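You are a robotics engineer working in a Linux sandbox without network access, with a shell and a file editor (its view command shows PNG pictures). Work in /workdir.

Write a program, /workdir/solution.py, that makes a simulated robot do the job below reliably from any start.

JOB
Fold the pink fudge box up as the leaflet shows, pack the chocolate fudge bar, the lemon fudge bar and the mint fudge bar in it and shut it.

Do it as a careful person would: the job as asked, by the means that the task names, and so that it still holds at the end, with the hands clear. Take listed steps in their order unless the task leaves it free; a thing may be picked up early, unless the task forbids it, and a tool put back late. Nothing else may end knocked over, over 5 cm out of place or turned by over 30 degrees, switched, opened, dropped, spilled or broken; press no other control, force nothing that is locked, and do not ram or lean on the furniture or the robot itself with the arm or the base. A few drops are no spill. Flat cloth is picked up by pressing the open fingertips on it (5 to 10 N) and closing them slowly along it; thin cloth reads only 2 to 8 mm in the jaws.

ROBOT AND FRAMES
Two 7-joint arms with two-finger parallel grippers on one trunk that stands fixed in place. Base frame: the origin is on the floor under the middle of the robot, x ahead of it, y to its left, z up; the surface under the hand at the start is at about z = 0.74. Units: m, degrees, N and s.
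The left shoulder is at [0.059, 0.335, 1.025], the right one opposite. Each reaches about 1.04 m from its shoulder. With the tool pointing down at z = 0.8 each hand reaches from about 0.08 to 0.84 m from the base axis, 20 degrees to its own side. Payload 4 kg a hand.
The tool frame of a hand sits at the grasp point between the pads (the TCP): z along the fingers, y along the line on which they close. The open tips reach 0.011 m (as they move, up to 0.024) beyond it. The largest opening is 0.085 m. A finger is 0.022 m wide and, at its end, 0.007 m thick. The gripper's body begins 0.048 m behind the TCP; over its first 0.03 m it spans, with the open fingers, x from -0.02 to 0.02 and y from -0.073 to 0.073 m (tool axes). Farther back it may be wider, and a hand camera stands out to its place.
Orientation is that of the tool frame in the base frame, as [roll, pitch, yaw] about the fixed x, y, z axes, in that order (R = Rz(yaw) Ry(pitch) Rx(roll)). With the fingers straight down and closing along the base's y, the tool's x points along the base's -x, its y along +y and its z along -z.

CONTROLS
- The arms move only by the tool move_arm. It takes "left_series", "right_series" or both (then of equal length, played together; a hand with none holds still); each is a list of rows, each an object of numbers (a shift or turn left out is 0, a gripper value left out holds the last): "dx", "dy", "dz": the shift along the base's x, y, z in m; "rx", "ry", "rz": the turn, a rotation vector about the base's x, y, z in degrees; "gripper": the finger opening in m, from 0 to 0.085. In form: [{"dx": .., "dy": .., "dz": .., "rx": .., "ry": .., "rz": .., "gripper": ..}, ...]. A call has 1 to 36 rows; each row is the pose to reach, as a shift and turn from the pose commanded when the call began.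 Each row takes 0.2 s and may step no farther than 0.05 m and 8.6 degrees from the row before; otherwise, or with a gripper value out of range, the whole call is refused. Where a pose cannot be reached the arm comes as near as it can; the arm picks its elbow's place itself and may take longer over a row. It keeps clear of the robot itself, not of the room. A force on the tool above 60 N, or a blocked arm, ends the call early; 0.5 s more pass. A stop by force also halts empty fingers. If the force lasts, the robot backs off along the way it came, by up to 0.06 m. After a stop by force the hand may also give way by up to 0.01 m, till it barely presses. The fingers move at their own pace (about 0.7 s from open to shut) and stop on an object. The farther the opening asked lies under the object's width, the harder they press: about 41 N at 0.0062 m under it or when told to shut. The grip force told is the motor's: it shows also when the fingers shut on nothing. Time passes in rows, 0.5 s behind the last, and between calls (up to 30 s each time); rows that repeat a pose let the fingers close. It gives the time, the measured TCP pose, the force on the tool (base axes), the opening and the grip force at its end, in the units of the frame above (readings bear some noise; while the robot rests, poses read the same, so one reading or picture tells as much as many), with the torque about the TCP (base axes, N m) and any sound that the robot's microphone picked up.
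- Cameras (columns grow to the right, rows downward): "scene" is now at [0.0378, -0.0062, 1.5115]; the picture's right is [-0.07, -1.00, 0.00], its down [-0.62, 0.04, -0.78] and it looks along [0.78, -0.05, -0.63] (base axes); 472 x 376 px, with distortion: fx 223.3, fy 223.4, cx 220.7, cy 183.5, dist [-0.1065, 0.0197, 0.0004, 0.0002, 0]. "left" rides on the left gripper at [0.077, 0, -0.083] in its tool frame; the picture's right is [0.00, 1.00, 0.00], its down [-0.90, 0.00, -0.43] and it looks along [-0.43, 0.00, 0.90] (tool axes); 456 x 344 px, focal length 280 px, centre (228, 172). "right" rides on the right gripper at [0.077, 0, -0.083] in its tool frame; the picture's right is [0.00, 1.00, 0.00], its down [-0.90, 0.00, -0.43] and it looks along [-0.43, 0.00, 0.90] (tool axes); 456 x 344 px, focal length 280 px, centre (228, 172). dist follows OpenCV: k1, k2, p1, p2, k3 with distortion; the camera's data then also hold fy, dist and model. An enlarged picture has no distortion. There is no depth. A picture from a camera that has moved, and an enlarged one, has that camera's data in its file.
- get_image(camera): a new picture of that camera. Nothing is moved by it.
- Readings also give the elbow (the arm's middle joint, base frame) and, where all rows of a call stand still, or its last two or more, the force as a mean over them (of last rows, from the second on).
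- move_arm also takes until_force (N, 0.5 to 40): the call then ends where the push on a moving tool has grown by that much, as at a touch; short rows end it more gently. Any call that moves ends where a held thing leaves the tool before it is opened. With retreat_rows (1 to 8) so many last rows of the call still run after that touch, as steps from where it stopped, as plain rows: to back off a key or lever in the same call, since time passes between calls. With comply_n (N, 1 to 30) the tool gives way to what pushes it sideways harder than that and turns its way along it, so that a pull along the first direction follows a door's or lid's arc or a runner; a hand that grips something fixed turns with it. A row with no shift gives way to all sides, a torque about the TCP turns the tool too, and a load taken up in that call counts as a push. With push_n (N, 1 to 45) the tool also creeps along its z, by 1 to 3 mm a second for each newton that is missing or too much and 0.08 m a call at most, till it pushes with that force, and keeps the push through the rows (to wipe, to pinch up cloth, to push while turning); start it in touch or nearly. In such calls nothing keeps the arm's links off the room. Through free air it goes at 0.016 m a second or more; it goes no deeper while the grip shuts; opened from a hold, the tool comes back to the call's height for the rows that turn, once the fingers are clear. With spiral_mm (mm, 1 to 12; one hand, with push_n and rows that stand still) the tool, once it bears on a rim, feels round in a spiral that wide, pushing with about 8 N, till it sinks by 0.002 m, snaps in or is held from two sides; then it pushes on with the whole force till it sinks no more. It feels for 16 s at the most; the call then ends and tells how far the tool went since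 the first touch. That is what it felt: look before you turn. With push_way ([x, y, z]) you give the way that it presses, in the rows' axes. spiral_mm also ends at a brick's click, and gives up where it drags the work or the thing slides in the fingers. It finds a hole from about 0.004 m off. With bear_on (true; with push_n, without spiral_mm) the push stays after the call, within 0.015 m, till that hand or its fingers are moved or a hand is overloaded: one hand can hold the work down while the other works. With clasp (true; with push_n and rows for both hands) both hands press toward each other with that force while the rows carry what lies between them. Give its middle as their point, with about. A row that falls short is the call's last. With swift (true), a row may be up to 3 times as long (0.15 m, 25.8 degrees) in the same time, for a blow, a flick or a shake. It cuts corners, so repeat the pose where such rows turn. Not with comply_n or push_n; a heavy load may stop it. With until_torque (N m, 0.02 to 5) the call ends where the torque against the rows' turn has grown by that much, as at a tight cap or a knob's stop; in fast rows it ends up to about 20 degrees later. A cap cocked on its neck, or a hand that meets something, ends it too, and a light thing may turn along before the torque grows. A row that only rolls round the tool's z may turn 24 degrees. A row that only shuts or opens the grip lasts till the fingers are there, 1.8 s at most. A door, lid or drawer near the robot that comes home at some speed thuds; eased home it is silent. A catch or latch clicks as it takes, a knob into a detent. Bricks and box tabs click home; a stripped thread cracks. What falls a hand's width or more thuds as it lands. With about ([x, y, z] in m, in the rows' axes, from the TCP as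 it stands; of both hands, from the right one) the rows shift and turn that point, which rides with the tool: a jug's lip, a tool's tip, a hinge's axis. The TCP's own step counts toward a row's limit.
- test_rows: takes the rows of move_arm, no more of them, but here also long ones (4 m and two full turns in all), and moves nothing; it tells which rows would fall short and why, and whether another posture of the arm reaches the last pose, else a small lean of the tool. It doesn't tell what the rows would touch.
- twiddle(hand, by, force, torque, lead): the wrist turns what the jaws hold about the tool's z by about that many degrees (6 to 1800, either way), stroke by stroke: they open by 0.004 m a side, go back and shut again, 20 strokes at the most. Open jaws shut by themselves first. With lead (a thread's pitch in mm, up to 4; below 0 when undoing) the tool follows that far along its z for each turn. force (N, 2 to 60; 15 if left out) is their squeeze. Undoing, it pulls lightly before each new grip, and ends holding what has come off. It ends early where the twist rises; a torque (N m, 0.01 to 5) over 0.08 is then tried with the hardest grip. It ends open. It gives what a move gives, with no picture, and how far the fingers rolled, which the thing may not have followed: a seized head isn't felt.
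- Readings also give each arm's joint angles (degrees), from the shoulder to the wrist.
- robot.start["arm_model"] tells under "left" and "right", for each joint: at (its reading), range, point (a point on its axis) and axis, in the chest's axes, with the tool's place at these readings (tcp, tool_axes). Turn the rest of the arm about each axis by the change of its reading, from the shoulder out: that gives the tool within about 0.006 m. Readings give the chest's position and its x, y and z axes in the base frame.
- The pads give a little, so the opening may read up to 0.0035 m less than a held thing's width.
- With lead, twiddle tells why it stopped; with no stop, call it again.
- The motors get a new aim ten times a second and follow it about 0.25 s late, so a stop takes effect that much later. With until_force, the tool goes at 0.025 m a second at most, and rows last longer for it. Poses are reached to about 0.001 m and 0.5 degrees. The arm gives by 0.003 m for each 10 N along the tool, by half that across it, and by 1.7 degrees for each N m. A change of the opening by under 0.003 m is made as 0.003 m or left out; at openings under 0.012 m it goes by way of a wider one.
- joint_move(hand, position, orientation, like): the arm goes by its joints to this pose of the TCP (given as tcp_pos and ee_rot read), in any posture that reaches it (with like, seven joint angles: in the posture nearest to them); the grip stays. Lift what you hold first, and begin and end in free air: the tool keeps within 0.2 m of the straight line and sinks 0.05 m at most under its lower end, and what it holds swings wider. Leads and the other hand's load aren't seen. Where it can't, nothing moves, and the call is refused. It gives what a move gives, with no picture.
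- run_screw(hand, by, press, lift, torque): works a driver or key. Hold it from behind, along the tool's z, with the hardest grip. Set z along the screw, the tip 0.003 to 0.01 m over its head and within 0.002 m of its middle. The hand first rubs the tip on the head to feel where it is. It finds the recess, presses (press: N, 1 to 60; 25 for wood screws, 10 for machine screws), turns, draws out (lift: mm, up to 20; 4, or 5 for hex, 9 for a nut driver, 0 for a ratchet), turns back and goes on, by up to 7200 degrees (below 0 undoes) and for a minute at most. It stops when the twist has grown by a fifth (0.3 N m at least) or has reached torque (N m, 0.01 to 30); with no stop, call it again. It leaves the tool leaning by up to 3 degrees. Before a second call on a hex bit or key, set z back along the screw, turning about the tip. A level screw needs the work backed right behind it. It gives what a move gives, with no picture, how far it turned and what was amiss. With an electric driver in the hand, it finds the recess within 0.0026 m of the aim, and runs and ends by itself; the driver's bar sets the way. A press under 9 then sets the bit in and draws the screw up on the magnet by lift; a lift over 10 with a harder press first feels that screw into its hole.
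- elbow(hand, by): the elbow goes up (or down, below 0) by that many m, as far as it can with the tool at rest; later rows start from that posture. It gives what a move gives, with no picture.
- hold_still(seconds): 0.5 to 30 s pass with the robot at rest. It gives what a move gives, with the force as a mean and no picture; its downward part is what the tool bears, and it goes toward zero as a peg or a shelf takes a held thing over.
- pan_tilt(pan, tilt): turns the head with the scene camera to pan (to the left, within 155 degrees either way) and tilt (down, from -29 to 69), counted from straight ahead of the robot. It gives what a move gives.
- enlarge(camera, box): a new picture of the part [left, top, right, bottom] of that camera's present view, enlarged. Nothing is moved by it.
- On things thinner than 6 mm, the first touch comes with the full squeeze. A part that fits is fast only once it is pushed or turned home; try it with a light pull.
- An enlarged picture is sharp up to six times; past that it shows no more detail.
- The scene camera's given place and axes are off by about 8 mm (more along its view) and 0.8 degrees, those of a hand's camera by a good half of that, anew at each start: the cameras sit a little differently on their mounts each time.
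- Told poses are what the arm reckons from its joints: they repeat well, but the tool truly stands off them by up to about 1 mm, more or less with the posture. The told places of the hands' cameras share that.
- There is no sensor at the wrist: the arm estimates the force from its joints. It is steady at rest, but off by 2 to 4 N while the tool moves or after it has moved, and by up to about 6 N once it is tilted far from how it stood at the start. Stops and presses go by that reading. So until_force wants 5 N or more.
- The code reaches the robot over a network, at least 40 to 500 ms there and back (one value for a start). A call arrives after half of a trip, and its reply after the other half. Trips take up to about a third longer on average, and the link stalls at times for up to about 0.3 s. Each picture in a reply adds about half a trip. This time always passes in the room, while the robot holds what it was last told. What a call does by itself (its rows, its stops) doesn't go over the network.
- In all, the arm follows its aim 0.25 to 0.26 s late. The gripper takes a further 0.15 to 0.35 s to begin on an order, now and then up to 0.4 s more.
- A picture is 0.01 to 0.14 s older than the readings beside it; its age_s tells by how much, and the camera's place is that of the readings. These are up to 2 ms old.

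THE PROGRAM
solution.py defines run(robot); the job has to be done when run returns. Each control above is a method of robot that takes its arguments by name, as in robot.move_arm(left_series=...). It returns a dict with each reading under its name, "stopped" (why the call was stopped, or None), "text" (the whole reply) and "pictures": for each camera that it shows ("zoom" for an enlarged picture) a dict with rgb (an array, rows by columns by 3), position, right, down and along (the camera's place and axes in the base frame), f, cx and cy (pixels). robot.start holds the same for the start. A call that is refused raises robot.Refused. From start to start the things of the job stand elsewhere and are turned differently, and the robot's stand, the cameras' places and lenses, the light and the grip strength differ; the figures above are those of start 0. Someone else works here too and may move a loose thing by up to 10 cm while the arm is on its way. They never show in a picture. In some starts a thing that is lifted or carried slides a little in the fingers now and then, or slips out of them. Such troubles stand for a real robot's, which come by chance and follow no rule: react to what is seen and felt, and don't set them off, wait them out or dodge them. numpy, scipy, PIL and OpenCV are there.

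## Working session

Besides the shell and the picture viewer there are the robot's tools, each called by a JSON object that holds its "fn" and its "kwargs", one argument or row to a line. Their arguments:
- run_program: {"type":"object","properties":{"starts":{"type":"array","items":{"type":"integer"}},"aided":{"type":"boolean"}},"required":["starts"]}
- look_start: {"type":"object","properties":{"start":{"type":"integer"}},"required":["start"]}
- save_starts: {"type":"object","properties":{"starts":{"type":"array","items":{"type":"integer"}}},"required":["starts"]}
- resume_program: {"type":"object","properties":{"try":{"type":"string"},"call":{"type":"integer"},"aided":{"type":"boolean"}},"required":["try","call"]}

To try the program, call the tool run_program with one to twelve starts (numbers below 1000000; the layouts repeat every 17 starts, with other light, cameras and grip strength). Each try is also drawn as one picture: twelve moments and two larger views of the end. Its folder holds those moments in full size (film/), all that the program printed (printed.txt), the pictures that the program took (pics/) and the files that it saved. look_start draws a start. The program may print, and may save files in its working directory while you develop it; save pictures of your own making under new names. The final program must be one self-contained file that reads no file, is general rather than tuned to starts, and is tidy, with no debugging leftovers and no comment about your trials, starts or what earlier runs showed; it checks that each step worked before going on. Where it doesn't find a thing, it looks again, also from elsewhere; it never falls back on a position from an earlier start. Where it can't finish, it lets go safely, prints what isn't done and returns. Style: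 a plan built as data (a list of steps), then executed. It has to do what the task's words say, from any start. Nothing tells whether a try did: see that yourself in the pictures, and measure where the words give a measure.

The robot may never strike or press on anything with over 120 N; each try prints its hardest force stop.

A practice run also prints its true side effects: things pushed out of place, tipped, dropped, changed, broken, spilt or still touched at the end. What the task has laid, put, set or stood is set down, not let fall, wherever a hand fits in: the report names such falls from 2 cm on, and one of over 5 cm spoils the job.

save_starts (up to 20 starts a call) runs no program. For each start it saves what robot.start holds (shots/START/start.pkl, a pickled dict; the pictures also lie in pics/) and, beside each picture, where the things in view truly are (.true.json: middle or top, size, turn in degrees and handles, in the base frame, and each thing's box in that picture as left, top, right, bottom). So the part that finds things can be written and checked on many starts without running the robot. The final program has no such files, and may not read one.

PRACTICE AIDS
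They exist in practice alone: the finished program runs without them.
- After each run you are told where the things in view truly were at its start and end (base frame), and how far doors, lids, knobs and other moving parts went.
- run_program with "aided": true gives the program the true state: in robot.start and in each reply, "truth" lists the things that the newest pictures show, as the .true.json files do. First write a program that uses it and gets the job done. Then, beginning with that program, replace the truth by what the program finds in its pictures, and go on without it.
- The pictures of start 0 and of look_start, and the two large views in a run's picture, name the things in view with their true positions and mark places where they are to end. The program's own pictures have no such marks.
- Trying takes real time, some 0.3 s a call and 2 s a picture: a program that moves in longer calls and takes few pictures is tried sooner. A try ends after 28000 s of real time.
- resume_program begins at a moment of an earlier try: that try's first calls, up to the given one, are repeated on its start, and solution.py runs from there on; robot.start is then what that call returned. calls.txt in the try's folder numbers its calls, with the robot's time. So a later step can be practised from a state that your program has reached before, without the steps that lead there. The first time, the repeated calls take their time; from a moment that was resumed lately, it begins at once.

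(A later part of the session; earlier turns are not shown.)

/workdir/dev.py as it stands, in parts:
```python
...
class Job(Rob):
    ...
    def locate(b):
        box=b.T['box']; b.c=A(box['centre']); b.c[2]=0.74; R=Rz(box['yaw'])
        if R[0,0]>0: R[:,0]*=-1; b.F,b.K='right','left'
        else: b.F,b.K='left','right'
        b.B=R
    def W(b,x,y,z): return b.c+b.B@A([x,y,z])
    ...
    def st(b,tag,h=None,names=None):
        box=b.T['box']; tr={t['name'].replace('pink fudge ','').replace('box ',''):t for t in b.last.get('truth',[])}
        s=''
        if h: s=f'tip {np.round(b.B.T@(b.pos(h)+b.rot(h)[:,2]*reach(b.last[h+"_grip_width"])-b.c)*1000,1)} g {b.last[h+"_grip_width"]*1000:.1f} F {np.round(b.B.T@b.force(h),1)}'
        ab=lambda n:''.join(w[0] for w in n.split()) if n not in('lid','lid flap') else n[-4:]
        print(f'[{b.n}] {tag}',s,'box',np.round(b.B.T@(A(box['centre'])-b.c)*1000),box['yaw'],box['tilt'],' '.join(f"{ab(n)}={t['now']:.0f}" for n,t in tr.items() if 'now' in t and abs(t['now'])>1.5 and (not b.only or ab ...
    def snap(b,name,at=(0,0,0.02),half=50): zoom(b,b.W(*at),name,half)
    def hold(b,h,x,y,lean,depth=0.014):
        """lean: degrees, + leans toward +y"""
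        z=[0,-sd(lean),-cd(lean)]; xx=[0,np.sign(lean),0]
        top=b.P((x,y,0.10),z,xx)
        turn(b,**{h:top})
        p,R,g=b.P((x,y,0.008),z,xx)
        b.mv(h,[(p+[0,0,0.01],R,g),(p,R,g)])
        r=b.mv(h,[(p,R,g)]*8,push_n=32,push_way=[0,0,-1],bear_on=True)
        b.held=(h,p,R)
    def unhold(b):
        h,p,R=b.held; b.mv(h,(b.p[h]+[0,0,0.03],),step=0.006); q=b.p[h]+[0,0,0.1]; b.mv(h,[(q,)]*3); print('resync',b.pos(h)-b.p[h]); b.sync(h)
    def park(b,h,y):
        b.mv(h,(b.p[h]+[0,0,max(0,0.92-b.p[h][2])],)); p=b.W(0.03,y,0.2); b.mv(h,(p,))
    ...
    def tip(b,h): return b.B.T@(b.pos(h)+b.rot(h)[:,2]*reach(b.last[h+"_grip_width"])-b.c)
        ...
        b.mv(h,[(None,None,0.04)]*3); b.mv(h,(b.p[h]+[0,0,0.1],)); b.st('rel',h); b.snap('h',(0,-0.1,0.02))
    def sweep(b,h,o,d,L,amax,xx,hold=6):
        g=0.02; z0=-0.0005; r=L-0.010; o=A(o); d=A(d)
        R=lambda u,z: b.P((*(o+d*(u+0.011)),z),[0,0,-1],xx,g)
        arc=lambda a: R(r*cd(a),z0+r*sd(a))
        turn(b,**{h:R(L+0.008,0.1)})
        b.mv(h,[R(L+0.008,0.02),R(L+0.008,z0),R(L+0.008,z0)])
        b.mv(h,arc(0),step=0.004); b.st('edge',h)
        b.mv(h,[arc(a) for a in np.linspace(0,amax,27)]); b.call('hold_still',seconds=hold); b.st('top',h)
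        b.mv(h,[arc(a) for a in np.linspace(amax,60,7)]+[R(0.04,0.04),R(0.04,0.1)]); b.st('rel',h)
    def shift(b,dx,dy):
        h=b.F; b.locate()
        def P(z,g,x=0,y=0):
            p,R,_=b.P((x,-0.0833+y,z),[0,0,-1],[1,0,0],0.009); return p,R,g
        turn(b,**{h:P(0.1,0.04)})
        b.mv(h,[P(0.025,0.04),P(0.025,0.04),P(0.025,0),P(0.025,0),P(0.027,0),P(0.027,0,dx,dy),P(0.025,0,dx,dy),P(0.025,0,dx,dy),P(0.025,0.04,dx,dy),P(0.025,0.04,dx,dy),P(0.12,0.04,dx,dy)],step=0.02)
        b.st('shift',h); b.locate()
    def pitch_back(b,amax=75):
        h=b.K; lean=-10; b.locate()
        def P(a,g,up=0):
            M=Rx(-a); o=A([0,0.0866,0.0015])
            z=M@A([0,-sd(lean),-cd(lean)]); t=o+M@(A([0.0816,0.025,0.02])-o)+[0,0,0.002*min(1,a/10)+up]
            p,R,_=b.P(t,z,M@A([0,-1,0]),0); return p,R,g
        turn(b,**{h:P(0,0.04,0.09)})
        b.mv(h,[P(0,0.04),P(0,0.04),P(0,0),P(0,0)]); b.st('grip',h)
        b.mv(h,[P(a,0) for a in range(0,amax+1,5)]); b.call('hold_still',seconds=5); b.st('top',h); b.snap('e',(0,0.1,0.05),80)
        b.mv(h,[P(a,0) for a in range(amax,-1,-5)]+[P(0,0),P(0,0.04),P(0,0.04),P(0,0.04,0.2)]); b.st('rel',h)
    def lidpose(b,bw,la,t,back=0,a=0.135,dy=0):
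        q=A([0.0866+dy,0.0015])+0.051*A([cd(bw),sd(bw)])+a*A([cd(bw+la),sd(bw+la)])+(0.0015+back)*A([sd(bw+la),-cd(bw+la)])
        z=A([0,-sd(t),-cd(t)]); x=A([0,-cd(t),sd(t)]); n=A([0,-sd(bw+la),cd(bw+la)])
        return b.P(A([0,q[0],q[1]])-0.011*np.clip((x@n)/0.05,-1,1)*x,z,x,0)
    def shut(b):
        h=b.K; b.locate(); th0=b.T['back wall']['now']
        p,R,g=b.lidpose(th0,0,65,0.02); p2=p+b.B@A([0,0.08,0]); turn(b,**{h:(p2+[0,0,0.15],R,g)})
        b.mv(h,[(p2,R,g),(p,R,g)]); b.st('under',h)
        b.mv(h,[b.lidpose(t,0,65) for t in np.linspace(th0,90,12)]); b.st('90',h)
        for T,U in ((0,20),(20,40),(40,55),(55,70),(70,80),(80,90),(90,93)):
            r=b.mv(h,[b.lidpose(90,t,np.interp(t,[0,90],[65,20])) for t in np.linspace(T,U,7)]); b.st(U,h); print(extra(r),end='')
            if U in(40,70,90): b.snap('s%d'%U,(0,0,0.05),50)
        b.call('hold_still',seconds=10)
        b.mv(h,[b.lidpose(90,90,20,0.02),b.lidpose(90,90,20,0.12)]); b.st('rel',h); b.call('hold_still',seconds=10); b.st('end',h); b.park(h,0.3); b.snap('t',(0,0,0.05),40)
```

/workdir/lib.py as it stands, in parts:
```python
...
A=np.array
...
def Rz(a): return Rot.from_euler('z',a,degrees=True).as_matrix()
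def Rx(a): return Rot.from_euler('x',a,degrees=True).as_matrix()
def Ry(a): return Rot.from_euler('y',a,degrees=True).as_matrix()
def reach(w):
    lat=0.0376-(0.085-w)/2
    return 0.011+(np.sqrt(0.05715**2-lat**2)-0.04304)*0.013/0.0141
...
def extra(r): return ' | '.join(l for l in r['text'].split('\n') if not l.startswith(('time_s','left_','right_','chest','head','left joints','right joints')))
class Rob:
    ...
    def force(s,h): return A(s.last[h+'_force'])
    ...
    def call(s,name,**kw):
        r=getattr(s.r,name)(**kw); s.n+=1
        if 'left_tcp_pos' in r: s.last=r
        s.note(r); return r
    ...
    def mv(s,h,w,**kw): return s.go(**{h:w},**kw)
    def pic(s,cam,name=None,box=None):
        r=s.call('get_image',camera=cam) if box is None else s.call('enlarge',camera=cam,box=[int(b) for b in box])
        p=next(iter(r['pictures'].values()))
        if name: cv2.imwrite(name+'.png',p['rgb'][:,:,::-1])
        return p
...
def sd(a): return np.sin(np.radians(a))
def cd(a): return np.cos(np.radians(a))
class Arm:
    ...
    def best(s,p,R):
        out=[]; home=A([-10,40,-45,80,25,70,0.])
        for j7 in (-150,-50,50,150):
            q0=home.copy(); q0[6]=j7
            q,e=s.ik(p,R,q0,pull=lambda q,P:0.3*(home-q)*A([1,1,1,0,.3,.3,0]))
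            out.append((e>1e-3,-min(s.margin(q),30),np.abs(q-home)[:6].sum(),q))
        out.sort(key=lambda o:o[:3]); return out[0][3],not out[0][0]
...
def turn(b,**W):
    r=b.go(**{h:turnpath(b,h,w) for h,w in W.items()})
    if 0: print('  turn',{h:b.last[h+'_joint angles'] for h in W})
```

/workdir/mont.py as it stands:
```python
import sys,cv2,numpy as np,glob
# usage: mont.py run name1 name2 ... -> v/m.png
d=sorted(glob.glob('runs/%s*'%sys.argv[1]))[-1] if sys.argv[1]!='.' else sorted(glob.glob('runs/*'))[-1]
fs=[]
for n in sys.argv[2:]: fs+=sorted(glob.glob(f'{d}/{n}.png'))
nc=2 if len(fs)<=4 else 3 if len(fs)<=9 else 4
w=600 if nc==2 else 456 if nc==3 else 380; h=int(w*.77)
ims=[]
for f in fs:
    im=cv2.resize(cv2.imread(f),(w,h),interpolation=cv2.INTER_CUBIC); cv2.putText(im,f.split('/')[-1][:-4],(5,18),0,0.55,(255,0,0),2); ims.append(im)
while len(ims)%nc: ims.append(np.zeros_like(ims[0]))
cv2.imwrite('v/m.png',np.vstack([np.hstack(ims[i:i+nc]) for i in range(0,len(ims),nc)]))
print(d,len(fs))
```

```bash
cd /workdir && python3 - <<'E'
s=open('dev.py').read()
a=s.index("    def shut(b)")
s=s[:a]+'''    def pack(b,name,y):
        b.locate(); t=b.T[name]; c=A(t['centre']); best=None
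        if not hasattr(b,'arm'): b.arm={k:Arm(b.r.start,k) for k in ('left','right')}
        for h in('left','right'):
            for yaw in (t['yaw'],t['yaw']+180):
                for be in range(-30,31,2):
                    for al in range(-5,41,5):
                        Q=Rx(be)@Ry(-al)@np.diag([1,-1,-1.]); R=Rz(yaw)@Q
                        if np.linalg.norm(c-R[:,2]*0.31-b.arm[h].pt[1]*0-A([0.058,0.335*(1 if h=='left' else -1),1.025]))<0.718:
                            k=3*abs(be)+abs(al)
                            if best is None or k<best[0]: best=(k,h,yaw,be,al,Q)
        k,h,yaw,be,al,Q=best; print(name,best[:5])
        def P(c,yaw,g,up=0):
            R=Rz(yaw)@Q; p=c+R[:,2]*(0.005-reach(0.034)); return p+[0,0,up],R,g
        turn(b,**{h:P(c,yaw,0.055,0.1)})
        b.mv(h,[P(c,yaw,0.055,0.02),P(c,yaw,0.055),P(c,yaw,0.055),P(c,yaw,0.03),P(c,yaw,0.03)]); f0=b.force(h); b.st('grip',h)
        b.mv(h,[P(c,yaw,0.03,0.07)]*2); b.call('hold_still',seconds=1); print(b.force(h)-f0,b.last[h+'_grip_force'],b.T[name])
        d=b.W(0,y,0.016); by=np.degrees(np.arctan2(b.B[1,0],b.B[0,0]))
        y2=by+180 if al>10 else min((by,by+180),key=lambda v:abs((v-yaw+180)%360-180))
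        turn(b,**{h:P(d,y2,0.03,0.07)})
        b.mv(h,[P(d,y2,0.03,0.01)]); b.mv(h,[P(d,y2,0.03)]*2,step=0.004); b.st('set',h)
        b.mv(h,[P(d,y2,0.042)]*2+[P(d,y2,0.042,0.12)]); b.st('rel',h); t=b.T[name]; print(b.B.T@(A(t['centre'])-b.c),t['yaw'],t['tilt'])
        b.park(h,-0.3 if h==b.F else 0.35)
    def backstop(b):
        h=b.F; b.locate(); t=25
        P=lambda dy,z: b.P((0,-0.0885-0.011*cd(t)-dy,z),[0,sd(t),-cd(t)],[0,-1,0],0.08)
        turn(b,**{h:P(0.02,0.1)}); b.mv(h,[P(0.02,0.018),P(0,0.018)])
    def shut(b):
        h=b.K; b.locate(); th0=b.T['back wall']['now']
        tl=lambda bw,la: np.interp(bw+la,[90,180],[35,20])
        p,R,g=b.lidpose(th0,0,35,0,0.145); p[2]=0.74+0.012+reach(0)*cd(35); p2=p+b.B@A([0,0.05,0]); turn(b,**{h:(p2+[0,0,0.12],R,g)})
        b.mv(h,[(p2,R,g),(p,R,g)],step=0.01); b.st('under',h)
        for T,U in ((th0,50),(50,90)):
            b.mv(h,[b.lidpose(t,0,35,0,0.145,lead=True) for t in np.linspace(T,U,10)]); b.st(U,h)
        for T,U in ((0,20),(20,40),(40,55),(55,70),(70,80),(80,90),(90,93)):
            r=b.mv(h,[b.lidpose(90,t,tl(90,t),0,0.145) for t in np.linspace(T,U,7)]); b.st(U,h); print(extra(r),end='')
            if U in(40,70,90): b.snap('s%d'%U,(0,0,0.05),50)
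        b.call('hold_still',seconds=10)
        b.mv(h,[b.lidpose(90,90,20,0.02),b.lidpose(90,90,20,0.12)]); b.st('rel',h); b.call('hold_still',seconds=10); b.st('end',h); b.park(h,0.3); b.park(b.F,-0.3); b.snap('t',(0,0,0.05),40)
'''
s=s.replace("def lidpose(b,bw,la,t,back=0,a=0.135,dy=0):","def lidpose(b,bw,la,t,back=0,a=0.135,dy=0,lead=False):")
s=s.replace("0.011*np.clip((x@n)/0.05,-1,1)*x","0.011*np.clip((x@n)/0.15,-1,1)*x")
open('dev.py','w').write(s)
E
cat > solution.py <<'E'
import sys
sys.path.insert(0,'/workdir')
from dev import *
def run(robot):
    b=Job(robot); b.only=('bw','lid','flap','rlw','llw')
    b.shift(0.03,-0.09); b.park(b.F,-0.3)
    b.pitch_back(); b.park(b.K,0.35); b.pic('scene')
    for n,y in(('chocolate',-0.032),('lemon',0.012),('mint',0.056)): b.pack(n+' fudge bar',y); b.pic('scene')
    b.snap('p',(0,0,0.02),40)
    b.hold(b.F,0,0.21,-35); b.st('held')
    b.locate(); b.sweep(b.K,(0.077,0.25),(1,0),0.042,155,[1,0,0])
    b.locate(); b.sweep(b.K,(-0.077,0.25),(-1,0),0.042,150,[1,0,0])
    b.locate(); b.sweep(b.K,(0,0.3004),(0,1),0.042,175,[0,1,0])
    b.unhold(); b.park(b.F,-0.2); b.park(b.K,0.35); b.snap('a',(0,0.1,0.02),60); b.st('free')
    b.backstop(); b.shut()
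E
python3 - <<'E'
s=open('/workdir/dev.py').read()
s=s.replace("""        top=b.P((x,y,0.10),z,xx)""","""        top=b.P((x,y,0.10 if y<0.1 else 0.15),z,xx)""")
open('/workdir/dev.py','w').write(s)
E
```

```text
(no output)
```

{"fn": "resume_program", "kwargs": {
  "try": "runs/038_start16",
  "call": 109,
  "aided": true
}}

```text
start 16: the program ran to its end; ended at 571 s after 101 calls; force stops 0; side effects: none; picture: runs/041_start16/film.png
truly, at the start (base frame, m): pink fudge box middle [0.571, -0.003, 0.741], turned 173.0 degrees; chocolate fudge bar middle [0.808, 0.163, 0.753], turned -80.0 degrees; pink fudge box inside top [0.571, -0.005, 0.743], turned 173.0 degrees; lemon fudge bar middle [0.806, 0.007, 0.753], turned -93.0 degrees; mint fudge bar middle [0.805, -0.129, 0.753], turned -101.0 degrees; pink fudge box inner wall middle [0.593, 0.165, 0.741], turned to -0.0 degrees (shut 90.0, open 0.0); pink fudge box wall top middle [0.589, 0.137, 0.741], turned to -0.0 degrees (shut 90.0, open 0.0); pink fudge box right front ear middle [0.479, 0.123, 0.741], turned to -0.0 degrees (shut 90.0, open 0.0); pink fudge box front wall middle [0.586, 0.109, 0.741], turned to -0.0 degrees (shut 90.0, open 0.0); letter o tile middle [0.678, 0.493, 0.753], turned -81.0 degrees; pink fudge box right lid wing middle [0.446, -0.211, 0.741], turned to 0.0 degrees (shut 90.0, open 0.0); pink fudge box right back ear middle [0.451, -0.1, 0.741], turned to 0.0 degrees (shut 90.0, open 0.0); pink fudge box left front ear middle [0.692, 0.095, 0.741], turned to -0.0 degrees (shut 90.0, open 0.0); pink fudge box lid middle [0.543, -0.22, 0.741], turned to 0.0 degrees (shut 90.0, open 0.0); letter t tile middle [0.743, 0.493, 0.753], turned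 -81.0 degrees; pink fudge box back wall middle [0.557, -0.114, 0.741], turned to -0.0 degrees (shut 90.0, open 0.0)
truly, at the end (base frame, m): pink fudge box middle [0.559, 0.087, 0.741], turned 173.0 degrees; chocolate fudge bar middle [0.566, 0.121, 0.756], turned -8.0 degrees; pink fudge box inside top [0.559, 0.085, 0.743], turned 173.0 degrees; lemon fudge bar middle [0.561, 0.076, 0.756], turned 173.0 degrees; mint fudge bar middle [0.554, 0.031, 0.756], turned 173.0 degrees; pink fudge box lid flap middle [0.522, -0.205, 0.777], turned to 102.2 degrees (shut 90.0, open 0.0); pink fudge box lid middle [0.531, -0.13, 0.752], turned to -1.5 degrees (shut 90.0, open 0.0); pink fudge box right lid wing middle [0.435, -0.121, 0.752], turned to 0.3 degrees (shut 90.0, open 0.0); pink fudge box left lid wing middle [0.609, -0.142, 0.772], turned to 87.2 degrees (shut 90.0, open 0.0); letter o tile middle [0.678, 0.493, 0.753], turned -81.0 degrees; cake pillar middle [0.53, -0.395, 0.767], turned -90.0 degrees; pink fudge box wall top middle [0.57, 0.17, 0.793], turned to 90.5 degrees (shut 90.0, open 0.0); letter r tile middle [0.678, 0.55, 0.753], turned -86.0 degrees; pink fudge box back wall middle [0.545, -0.024, 0.744], turned to 5.4 degrees (shut 90.0, open 0.0); pink fudge box front wall middle [0.57, 0.173, 0.767], turned to 89.4 degrees (shut 90.0, open 0.0); letter t tile middle [0.743, 0.493, 0.753], turned -81.0 degrees
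truly, parts that move: pink fudge box inner wall turns from 90 (shut) to 0 (open) degrees: -0 at the start, -0 to 88.7 on the way, 88.7 at the end; pink fudge box wall top turns from 90 (shut) to 0 (open) degrees: -0 at the start, -0 to 92.1 on the way, 90.5 at the end; pink fudge box right front ear turns from 90 (shut) to 0 (open) degrees: -0 at the start, -0 to 89.6 on the way, 89.6 at the end; pink fudge box front wall turns from 90 (shut) to 0 (open) degrees: -0 at the start, -0 to 89.5 on the way, 89.4 at the end; pink fudge box right lid wing turns from 90 (shut) to 0 (open) degrees: 0 at the start, -0.5 to 0.3 on the way, 0.3 at the end; pink fudge box right back ear turns from 90 (shut) to 0 (open) degrees: 0 at the start, 0 to 90.3 on the way, 89.2 at the end; pink fudge box left front ear turns from 90 (shut) to 0 (open) degrees: -0 at the start, -0 to 89.6 on the way, 89.6 at the end; pink fudge box lid turns from 90 (shut) to 0 (open) degrees: 0 at the start, -1.5 to 4.5 on the way, -1.5 at the end
 bar (31, 'right', 79.0, -2, 25)
[39] grip tip [-276.3  181.4    9.3] g 32.8 F [ 3.5  0.4 -2.3] box [0. 0. 1.] 172.0 0 
[-0.5 -0.2  0.4] 8.9 {'name': 'mint fudge bar', 'centre': [0.805, -0.129, 0.822], 'size': [0.105, 0.034, 0.026], 'yaw': -101.0, 'tilt': 1, 'foot_top_z': [0.809, 0.836]}
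[44] set tip [-3.2 54.9 25.2] g 32.4 F [ 6.2  5.1 23.2] box [0. 0. 1.] 172.0 0 bw=27
[45] rel tip [ -1.3  57.  132.8] g 42.1 F [ 0.9  1.4 -0.1] box [0. 0. 1.] 172.0 0 bw=27
[-0.0019  0.0563  0.016 ] 172.0 0
[52] held  box [-0.  1.  1.] 172.0 0 
[55] edge tip [125.5 251.9   0.5] g 19.9 F [9.7 2.2 3.3] box [-2.  1.  1.] 173.0 0 
[57] top tip [ 58.5 250.8  13.8] g 19.9 F [1.  0.7 0. ] box [-2.  1.  1.] 173.0 0 
[58] rel tip [128.6 250.1 101.2] g 19.9 F [-0.3  2.1 -2.1] box [-2.  1.  1.] 173.0 0 
[61] edge tip [-130.2  251.6    3.9] g 19.9 F [-14.2   1.1  -0.9] box [-0.  1.  1.] 173.0 0 llw=4
[63] top tip [-61.7 250.4  18.9] g 19.9 F [-0.7  3.   2.1] box [-1.  1.  1.] 173.0 0 llw=148
[64] rel tip [-127.5  251.3  100.4] g 19.9 F [ 0.2  2.2 -2.1] box [-1.  1.  1.] 173.0 0 llw=87
[67] edge tip [ -0.3 354.6   0.6] g 20.3 F [ 2.  15.7  3. ] box [0. 0. 1.] 173.0 0 llw=87
[69] top tip [ -0.4 280.9   7.1] g 20.3 F [4.6 6.  9.8] box [0. 0. 2.] 173.0 0 flap=172 llw=87
[70] rel tip [  1.1 352.1 100.5] g 19.9 F [ 0.4  2.  -0.1] box [0. 0. 1.] 173.0 0 llw=87 flap=102
resync [-0.0012  0.0008 -0.0232]
[77] free  box [0. 0. 1.] 173.0 0 flap=102 llw=87
[81] under tip [  0.4 292.7  12.9] g 0.0 F [ 2.9  3.6 -1.4] box [ 0. -1.  1.] 173.0 0 flap=136 llw=87
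[82] 50 tip [  0.2 224.1 145.3] g 0.0 F [ 4.6  0.6 -1.2] box [0. 0. 1.] 173.0 0 flap=102 llw=87
[83] 90 tip [  0.2  97.8 191.6] g 0.0 F [ 4.6  2.2 -2.5] box [0. 0. 1.] 173.0 0 bw=5 llw=87
[84] 20 tip [  0.1  47.8 184.1] g 0.0 F [ 4.   1.  -0.5] box [0. 0. 1.] 173.0 0 bw=5 llw=87
[85] 40 tip [  0.5   4.4 159.3] g 0.0 F [ 2.3  1.1 -0.7] box [0. 0. 1.] 173.0 0 bw=5
[87] 55 tip [  0.2 -21.1 132.4] g 0.0 F [ 3.   0.5 -2.2] box [0. 0. 1.] 173.0 0 bw=5
[88] 70 tip [  0.3 -52.5 106. ] g 0.0 F [ 3.2  1.1 -1. ] box [0. 0. 1.] 173.0 0 bw=5
[90] 80 tip [  0.  -65.4  84. ] g 0.0 F [ 2.2  2.7 -0.8] box [0. 0. 1.] 173.0 0 bw=5
[91] 90 tip [  0.4 -68.3  58.9] g 0.0 F [ 2.   0.7 -0.5] box [0. 0. 1.] 173.0 0 bw=5
[93] 93 tip [  0.3 -68.3  50.6] g 0.0 F [ 1.4  1.9 -1. ] box [0. 0. 1.] 173.0 0 bw=5
[95] rel tip [  0.1 -57.2 177.8] g 0.0 F [ 3.8  1.2 -0.3] box [0. 0. 1.] 173.0 0 bw=5
[96] end tip [  0.2 -57.7 178.4] g 0.0 F [3.4 2.2 0.1] box [0. 0. 1.] 173.0 0 bw=5
```

```bash
cd /workdir && head -32 runs/041_start16/printed.txt | cut -c1-220; python3 mont.py . p a; grep -n -B1 -A1 enlarge runs/041_start16/calls.txt | tail -28
```

```text
[4] shift tip [  30.3 -172.5  121.5] g 40.6 F [-1.5 -2.1 -1.2] box [ 30. -89.   1.] 172.0 0 
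[8] grip tip [81.2 25.2 20.1] g 2.7 F [-1.2  1.   0.4] box [-1. -0.  2.] 172.0 0 
[10] top tip [81.5 89.  68.3] g 2.7 F [ 6.  -1.5 -1. ] box [ 0. 64. 88.] 172.0 75 bw=72 lid=3
[12] rel tip [ 81.4  25.3 222.3] g 40.2 F [-1.2  0.8 -1.3] box [0. 0. 1.] 172.0 0 bw=27
chocolate fudge bar (32, 'left', -80.0, 4, 20)
[17] grip tip [-239.  -104.3    9.3] g 34.7 F [-1.4 -1.6  0.2] box [0. 0. 1.] 172.0 0 
[-1.5  0.5 -0.6] 17.1 {'name': 'chocolate fudge bar', 'centre': [0.807, 0.162, 0.822], 'size': [0.105, 0.034, 0.026], 'yaw': -80.0, 'tilt': 0, 'foot_top_z': [0.809, 0.836]}
[22] set tip [ -1.7 -30.8  12.5] g 34.3 F [-0.3 -2.6  2.9] box [0. 0. 1.] 172.0 0 bw=27
[23] rel tip [ -1.3 -30.9 132.5] g 41.7 F [-1.3 -3.1  0.8] box [0. 0. 1.] 172.0 0 bw=27
[ 0.0002 -0.0303  0.016 ] -9.0 0
lemon fudge bar (61, 'right', 87.0, -12, 25)
[28] grip tip [-259.    46.7   10.9] g 34.7 F [2.6 1.3 2.1] box [0. 0. 1.] 172.0 0 bw=27
[-0.7  1.  -4.2] 15.0 {'name': 'lemon fudge bar', 'centre': [0.806, 0.006, 0.82], 'size': [0.105, 0.034, 0.026], 'yaw': -93.0, 'tilt': 7, 'foot_top_z': [0.805, 0.835]}
[33] set tip [-4.5 11.  30.9] g 33.1 F [ 6.   7.7 28.7] box [0. 0. 1.] 172.0 0 bw=27
[34] rel tip [ -1.1  13.4 133.1] g 42.9 F [1.5 1.1 0.2] box [0. 0. 1.] 172.0 0 bw=27
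[-0.0022  0.0158  0.016 ] 173.0 0
mint fudge bar (31, 'right', 79.0, -2, 25)
[39] grip tip [-276.3  181.4    9.3] g 32.8 F [ 3.5  0.4 -2.3] box [0. 0. 1.] 172.0 0 
[-0.5 -0.2  0.4] 8.9 {'name': 'mint fudge bar', 'centre': [0.805, -0.129, 0.822], 'size': [0.105, 0.034, 0.026], 'yaw': -101.0, 'tilt': 1, 'foot_top_z': [0.809, 0.836]}
[44] set tip [-3.2 54.9 25.2] g 32.4 F [ 6.2  5.1 23.2] box [0. 0. 1.] 172.0 0 bw=27
[45] rel tip [ -1.3  57.  132.8] g 42.1 F [ 0.9  1.4 -0.1] box [0. 0. 1.] 172.0 0 bw=27
[-0.0019  0.0563  0.016 ] 172.0 0
[52] held  box [-0.  1.  1.] 172.0 0 
[55] edge tip [125.5 251.9   0.5] g 19.9 F [9.7 2.2 3.3] box [-2.  1.  1.] 173.0 0 
[57] top tip [ 58.5 250.8  13.8] g 19.9 F [1.  0.7 0. ] box [-2.  1.  1.] 173.0 0 
[58] rel tip [128.6 250.1 101.2] g 19.9 F [-0.3  2.1 -2.1] box [-2.  1.  1.] 173.0 0 
[61] edge tip [-130.2  251.6    3.9] g 19.9 F [-14.2   1.1  -0.9] box [-0.  1.  1.] 173.0 0 llw=4
[63] top tip [-61.7 250.4  18.9] g 19.9 F [-0.7  3.   2.1] box [-1.  1.  1.] 173.0 0 llw=148
[64] rel tip [-127.5  251.3  100.4] g 19.9 F [ 0.2  2.2 -2.1] box [-1.  1.  1.] 173.0 0 llw=87
[67] edge tip [ -0.3 354.6   0.6] g 20.3 F [ 2.  15.7  3. ] box [0. 0. 1.] 173.0 0 llw=87
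[69] top tip [ -0.4 280.9   7.1] g 20.3 F [4.6 6.  9.8] box [0. 0. 2.] 173.0 0 flap=172 llw=87
[70] rel tip [  1.1 352.1 100.5] g 19.9 F [ 0.4  2.  -0.1] box [0. 0. 1.] 173.0 0 llw=87 flap=102
runs/041_start16 2
108-108 294.6 s move_arm
109:109 294.8 s enlarge
110-110 295.0 s get_image
--
119-119 333.2 s hold_still
120:120 333.3 s enlarge
121-121 339.4 s move_arm
--
157-157 413.3 s get_image
158:158 413.5 s enlarge
159-159 419.8 s move_arm
--
185-185 507.2 s move_arm
186:186 507.3 s enlarge
187-187 510.5 s move_arm
--
194-194 531.0 s move_arm
195:195 531.1 s enlarge
196-196 533.2 s move_arm
197-197 535.3 s move_arm
198:198 535.4 s enlarge
199-199 537.5 s move_arm
200-200 539.5 s move_arm
201:201 539.7 s enlarge
202-202 541.8 s move_arm
--
209-209 571.2 s move_arm
210:210 571.3 s enlarge
```

View /workdir/v/m.png

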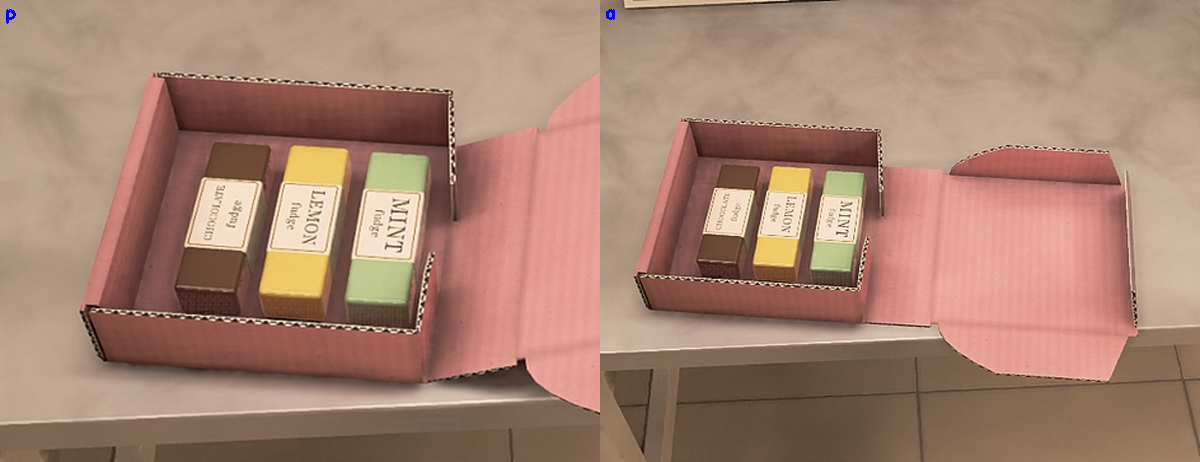

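```bash
cd /workdir
python3 - <<'E'
s=open('dev.py').read()
a=s.index("    def sweep(b"); e=s.index("    def shift(b")
s=s[:a]+'''    def sweep(b,h,o,d,L,amax,xx,hold=6):
        g=0.02; z0=-0.0015; o=A(o); d=A(d)
        R=lambda u,z: b.P((*(o+d*(u+0.011)),z),[0,0,-1],xx,g)
        turn(b,**{h:R(L+0.008,0.1)})
        b.mv(h,[R(L+0.008,0.02),R(L+0.008,z0),R(L+0.008,z0)])
        u=L-0.009
        for i in range(3):
            b.mv(h,[R(u,z0)]*2,step=0.004); b.st('edge',h); e=(b.tip(h)[:2]-o)@d-0.011
            if e-u>0.007: break
            u-=(0.009-(e-u))*1.5
        c=e-L; r=u-c
        arc=lambda a: R(c+r*cd(a),z0+r*sd(a))
        b.mv(h,[arc(a) for a in np.linspace(0,amax,27)]); b.call('hold_still',seconds=hold); b.st('top',h)
        b.mv(h,[arc(a) for a in np.linspace(amax,60,7)]+[R(0.04,0.04),R(0.04,0.1)]); b.st('rel',h)
    def raise_lid(b,amax=65):
        h=b.K; lean=35; b.locate()
        def P(a,g,up=0):
            M=Rx(a); o=A([0,0.0866,0.0015])
            z=M@A([0,-sd(lean),-cd(lean)]); t=o+M@(A([0.079,0.235,0.02])-o)+[0,0,up]
            p,R,_=b.P(t,z,M@A([0,-1,0]),0); return p,R,g
        turn(b,**{h:P(0,0.04,0.09)})
        b.mv(h,[P(0,0.04),P(0,0.04),P(0,0),P(0,0)]); b.st('grip',h)
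        b.mv(h,[P(a,0) for a in range(0,amax+1,5)]); b.call('hold_still',seconds=6); b.st('top',h)
        b.mv(h,[P(a,0) for a in range(amax,24,-5)]+[P(25,0),P(25,0.04),P(25,0.04),P(25,0.04,0.1)]); b.st('rel',h)
'''+s[e:]
open('dev.py','w').write(s)
E
cat > solution.py <<'E'
import sys
sys.path.insert(0,'/workdir')
from dev import *
def run(robot):
    b=Job(robot); b.only=('bw','lid','flap','rlw','llw')
    b.hold(b.F,0,0.21,-35); b.st('held')
    b.locate(); b.sweep(b.K,(0.077,0.25),(1,0),0.042,150,[1,0,0])
    b.unhold(); b.park(b.F,-0.3); b.raise_lid(); b.snap('a',(0,0.1,0.02),60); b.st('free')
    b.backstop(); b.shut()
E
python3 - <<'E'
s=open('/workdir/dev.py').read()
s=s.replace("p[2]=0.74+0.012+reach(0)*cd(35); p2","p[2]-=0.015; p2")
open('/workdir/dev.py','w').write(s)
E
```

```text
(no output)
```

{"fn": "resume_program", "kwargs": {
  "try": "runs/041_start16",
  "call": 186,
  "aided": true
}}

```text
start 16: the program ran to its end; ended at 636 s after 44 calls; force stops 0; side effects: none; picture: runs/042_start16/film.png
truly, at the start (base frame, m): pink fudge box middle [0.571, -0.003, 0.741], turned 173.0 degrees; chocolate fudge bar middle [0.808, 0.163, 0.753], turned -80.0 degrees; pink fudge box inside top [0.571, -0.005, 0.743], turned 173.0 degrees; lemon fudge bar middle [0.806, 0.007, 0.753], turned -93.0 degrees; mint fudge bar middle [0.805, -0.129, 0.753], turned -101.0 degrees; pink fudge box inner wall middle [0.593, 0.165, 0.741], turned to -0.0 degrees (shut 90.0, open 0.0); pink fudge box wall top middle [0.589, 0.137, 0.741], turned to -0.0 degrees (shut 90.0, open 0.0); pink fudge box right front ear middle [0.479, 0.123, 0.741], turned to -0.0 degrees (shut 90.0, open 0.0); pink fudge box front wall middle [0.586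, 0.109, 0.741], turned to -0.0 degrees (shut 90.0, open 0.0); letter o tile middle [0.678, 0.493, 0.753], turned -81.0 degrees; pink fudge box right lid wing middle [0.446, -0.211, 0.741], turned to 0.0 degrees (shut 90.0, open 0.0); pink fudge box right back ear middle [0.451, -0.1, 0.741], turned to 0.0 degrees (shut 90.0, open 0.0); pink fudge box left front ear middle [0.692, 0.095, 0.741], turned to -0.0 degrees (shut 90.0, open 0.0); pink fudge box lid middle [0.543, -0.22, 0.741], turned to 0.0 degrees (shut 90.0, open 0.0); letter t tile middle [0.743, 0.493, 0.753], turned -81.0 degrees; pink fudge box back wall middle [0.557, -0.114, 0.741], turned to -0.0 degrees (shut 90.0, open 0.0)
truly, at the end (base frame, m): pink fudge box middle [0.557, 0.085, 0.741], turned 173.0 degrees; chocolate fudge bar middle [0.564, 0.119, 0.756], turned -7.0 degrees; pink fudge box inside top [0.557, 0.084, 0.743], turned 173.0 degrees; lemon fudge bar middle [0.559, 0.075, 0.756], turned 173.0 degrees; mint fudge bar middle [0.552, 0.029, 0.756], turned 173.0 degrees; pink fudge box lid flap middle [0.539, -0.061, 0.931], turned to 97.9 degrees (shut 90.0, open 0.0); pink fudge box lid middle [0.539, -0.062, 0.849], turned to 41.6 degrees (shut 90.0, open 0.0); pink fudge box right lid wing middle [0.464, -0.034, 0.857], turned to 88.2 degrees (shut 90.0, open 0.0); pink fudge box left lid wing middle [0.618, -0.053, 0.857], turned to 87.2 degrees (shut 90.0, open 0.0); letter o tile middle [0.678, 0.493, 0.753], turned -81.0 degrees; cake pillar middle [0.53, -0.395, 0.767], turned -90.0 degrees; pink fudge box wall top middle [0.567, 0.168, 0.793], turned to 90.5 degrees (shut 90.0, open 0.0); pink fudge box back wall middle [0.544, -0.021, 0.756], turned to 34.3 degrees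 (shut 90.0, open 0.0); letter r tile middle [0.678, 0.55, 0.753], turned -86.0 degrees; cake pillar middle [0.598, -0.395, 0.767], turned -90.0 degrees; pink fudge box front wall middle [0.568, 0.172, 0.767], turned to 89.4 degrees (shut 90.0, open 0.0)
truly, parts that move: pink fudge box inner wall turns from 90 (shut) to 0 (open) degrees: -0 at the start, -0 to 88.7 on the way, 88.7 at the end; pink fudge box wall top turns from 90 (shut) to 0 (open) degrees: -0 at the start, -0 to 92.1 on the way, 90.5 at the end; pink fudge box right front ear turns from 90 (shut) to 0 (open) degrees: -0 at the start, -0 to 89.6 on the way, 89.6 at the end; pink fudge box front wall turns from 90 (shut) to 0 (open) degrees: -0 at the start, -0 to 89.4 on the way, 89.4 at the end; pink fudge box right lid wing turns from 90 (shut) to 0 (open) degrees: 0 at the start, -0.5 to 150 on the way, 88.2 at the end; pink fudge box right back ear turns from 90 (shut) to 0 (open) degrees: 0 at the start, 0 to 90.3 on the way, 89.1 at the end; pink fudge box left front ear turns from 90 (shut) to 0 (open) degrees: -0 at the start, -0 to 89.6 on the way, 89.6 at the end; pink fudge box lid turns from 90 (shut) to 0 (open) degrees: 0 at the start, -1.2 to 92.2 on the way, 41.6 at the end
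[4] held  box [0. 0. 1.] 173.0 0 llw=87 flap=102
[7] edge tip [129.  252.8  -1.6] g 20.3 F [10.9  5.2  2.1] box [-1.  2.  2.] 173.0 0 llw=87 flap=102
[9] top tip [ 57.8 250.   17.8] g 20.3 F [2.6 1.7 3.4] box [-2.  2.  1.] 174.0 0 rlw=150 llw=87 flap=102
[10] rel tip [128.9 249.9  99.3] g 19.9 F [0.  2.1 0.5] box [-2.  2.  1.] 174.0 0 llw=87 rlw=88 flap=102
resync [-0.0011 -0.0012 -0.023 ]
[16] grip tip [ 80.1 234.5  19.7] g 3.1 F [ 3.5  1.4 -1.3] box [1. 0. 1.] 173.0 0 rlw=90 flap=102 llw=87
[18] top tip [ 80.6 132.7 142.8] g 2.7 F [-1.2  2.3 -2. ] box [ 1. -4.  2.] 172.0 0 rlw=89 lid=6 flap=102 llw=87 bw=59
[19] rel tip [ 79.5 213.7 182.9] g 40.2 F [ 2.1  2.2 -0.7] box [ 3. -1.  1.] 173.0 0 rlw=88 flap=102 llw=87 bw=15
[20] free  box [ 3. -1.  1.] 173.0 0 rlw=88 flap=102 llw=87 bw=15
[24] under tip [  1.4 285.2  28.9] g 0.0 F [ 4.6  1.9 -2.4] box [0. 0. 1.] 173.0 0 flap=102 rlw=88 llw=87
[25] 50 tip [  0.8 222.  144.5] g 0.0 F [ 4.3  1.3 -3.4] box [0. 0. 1.] 173.0 0 flap=102 lid=5 rlw=88 llw=87
[26] 90 tip [  1.2  96.7 191.1] g 0.0 F [ 3.5  2.8 -0.9] box [0. 0. 1.] 173.0 0 flap=102 lid=10 rlw=88 llw=87
[27] 20 tip [  0.8  47.3 183.4] g 0.0 F [ 5.5  1.4 -0.7] box [0. 0. 1.] 173.0 0 flap=102 lid=19 rlw=88 llw=87
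[28] 40 tip [  0.8   4.1 158.9] g 0.0 F [ 2.5  2.  -0.1] box [0. 0. 1.] 173.0 0 flap=102 lid=39 rlw=88 llw=87
[30] 55 tip [  1.2 -21.5 132.1] g 0.0 F [ 2.6  2.5 -2.1] box [0. 0. 1.] 173.0 0 flap=102 lid=54 rlw=88 llw=87
[31] 70 tip [  1.3 -52.6 105.7] g 0.0 F [3.7 1.4 0.2] box [0. 0. 1.] 173.0 0 flap=102 lid=69 rlw=88 llw=88
[33] 80 tip [  0.9 -66.5  82.7] g 0.0 F [ 3.4  1.8 -0.5] box [0. 0. 1.] 173.0 0 flap=102 lid=80 rlw=88 llw=88
[34] 90 tip [  1.2 -68.4  57.6] g 0.0 F [3.9 0.7 0.7] box [0. 0. 1.] 173.0 0 flap=102 lid=90 rlw=88 llw=88
[36] 93 tip [  0.8 -68.5  50.9] g 0.0 F [ 3.   1.2 -0.1] box [-0.  1.  1.] 173.0 0 flap=102 lid=92 rlw=88 llw=88
[38] rel tip [  0.4 -58.4 177.8] g 0.0 F [ 3.1  1.3 -3.2] box [-0.  1.  1.] 173.0 0 flap=102 lid=56 rlw=88 llw=87
[39] end tip [  0.5 -58.8 177.6] g 0.0 F [ 2.7  1.5 -2.4] box [-0.  1.  1.] 173.0 0 flap=102 lid=56 rlw=88 llw=87
```

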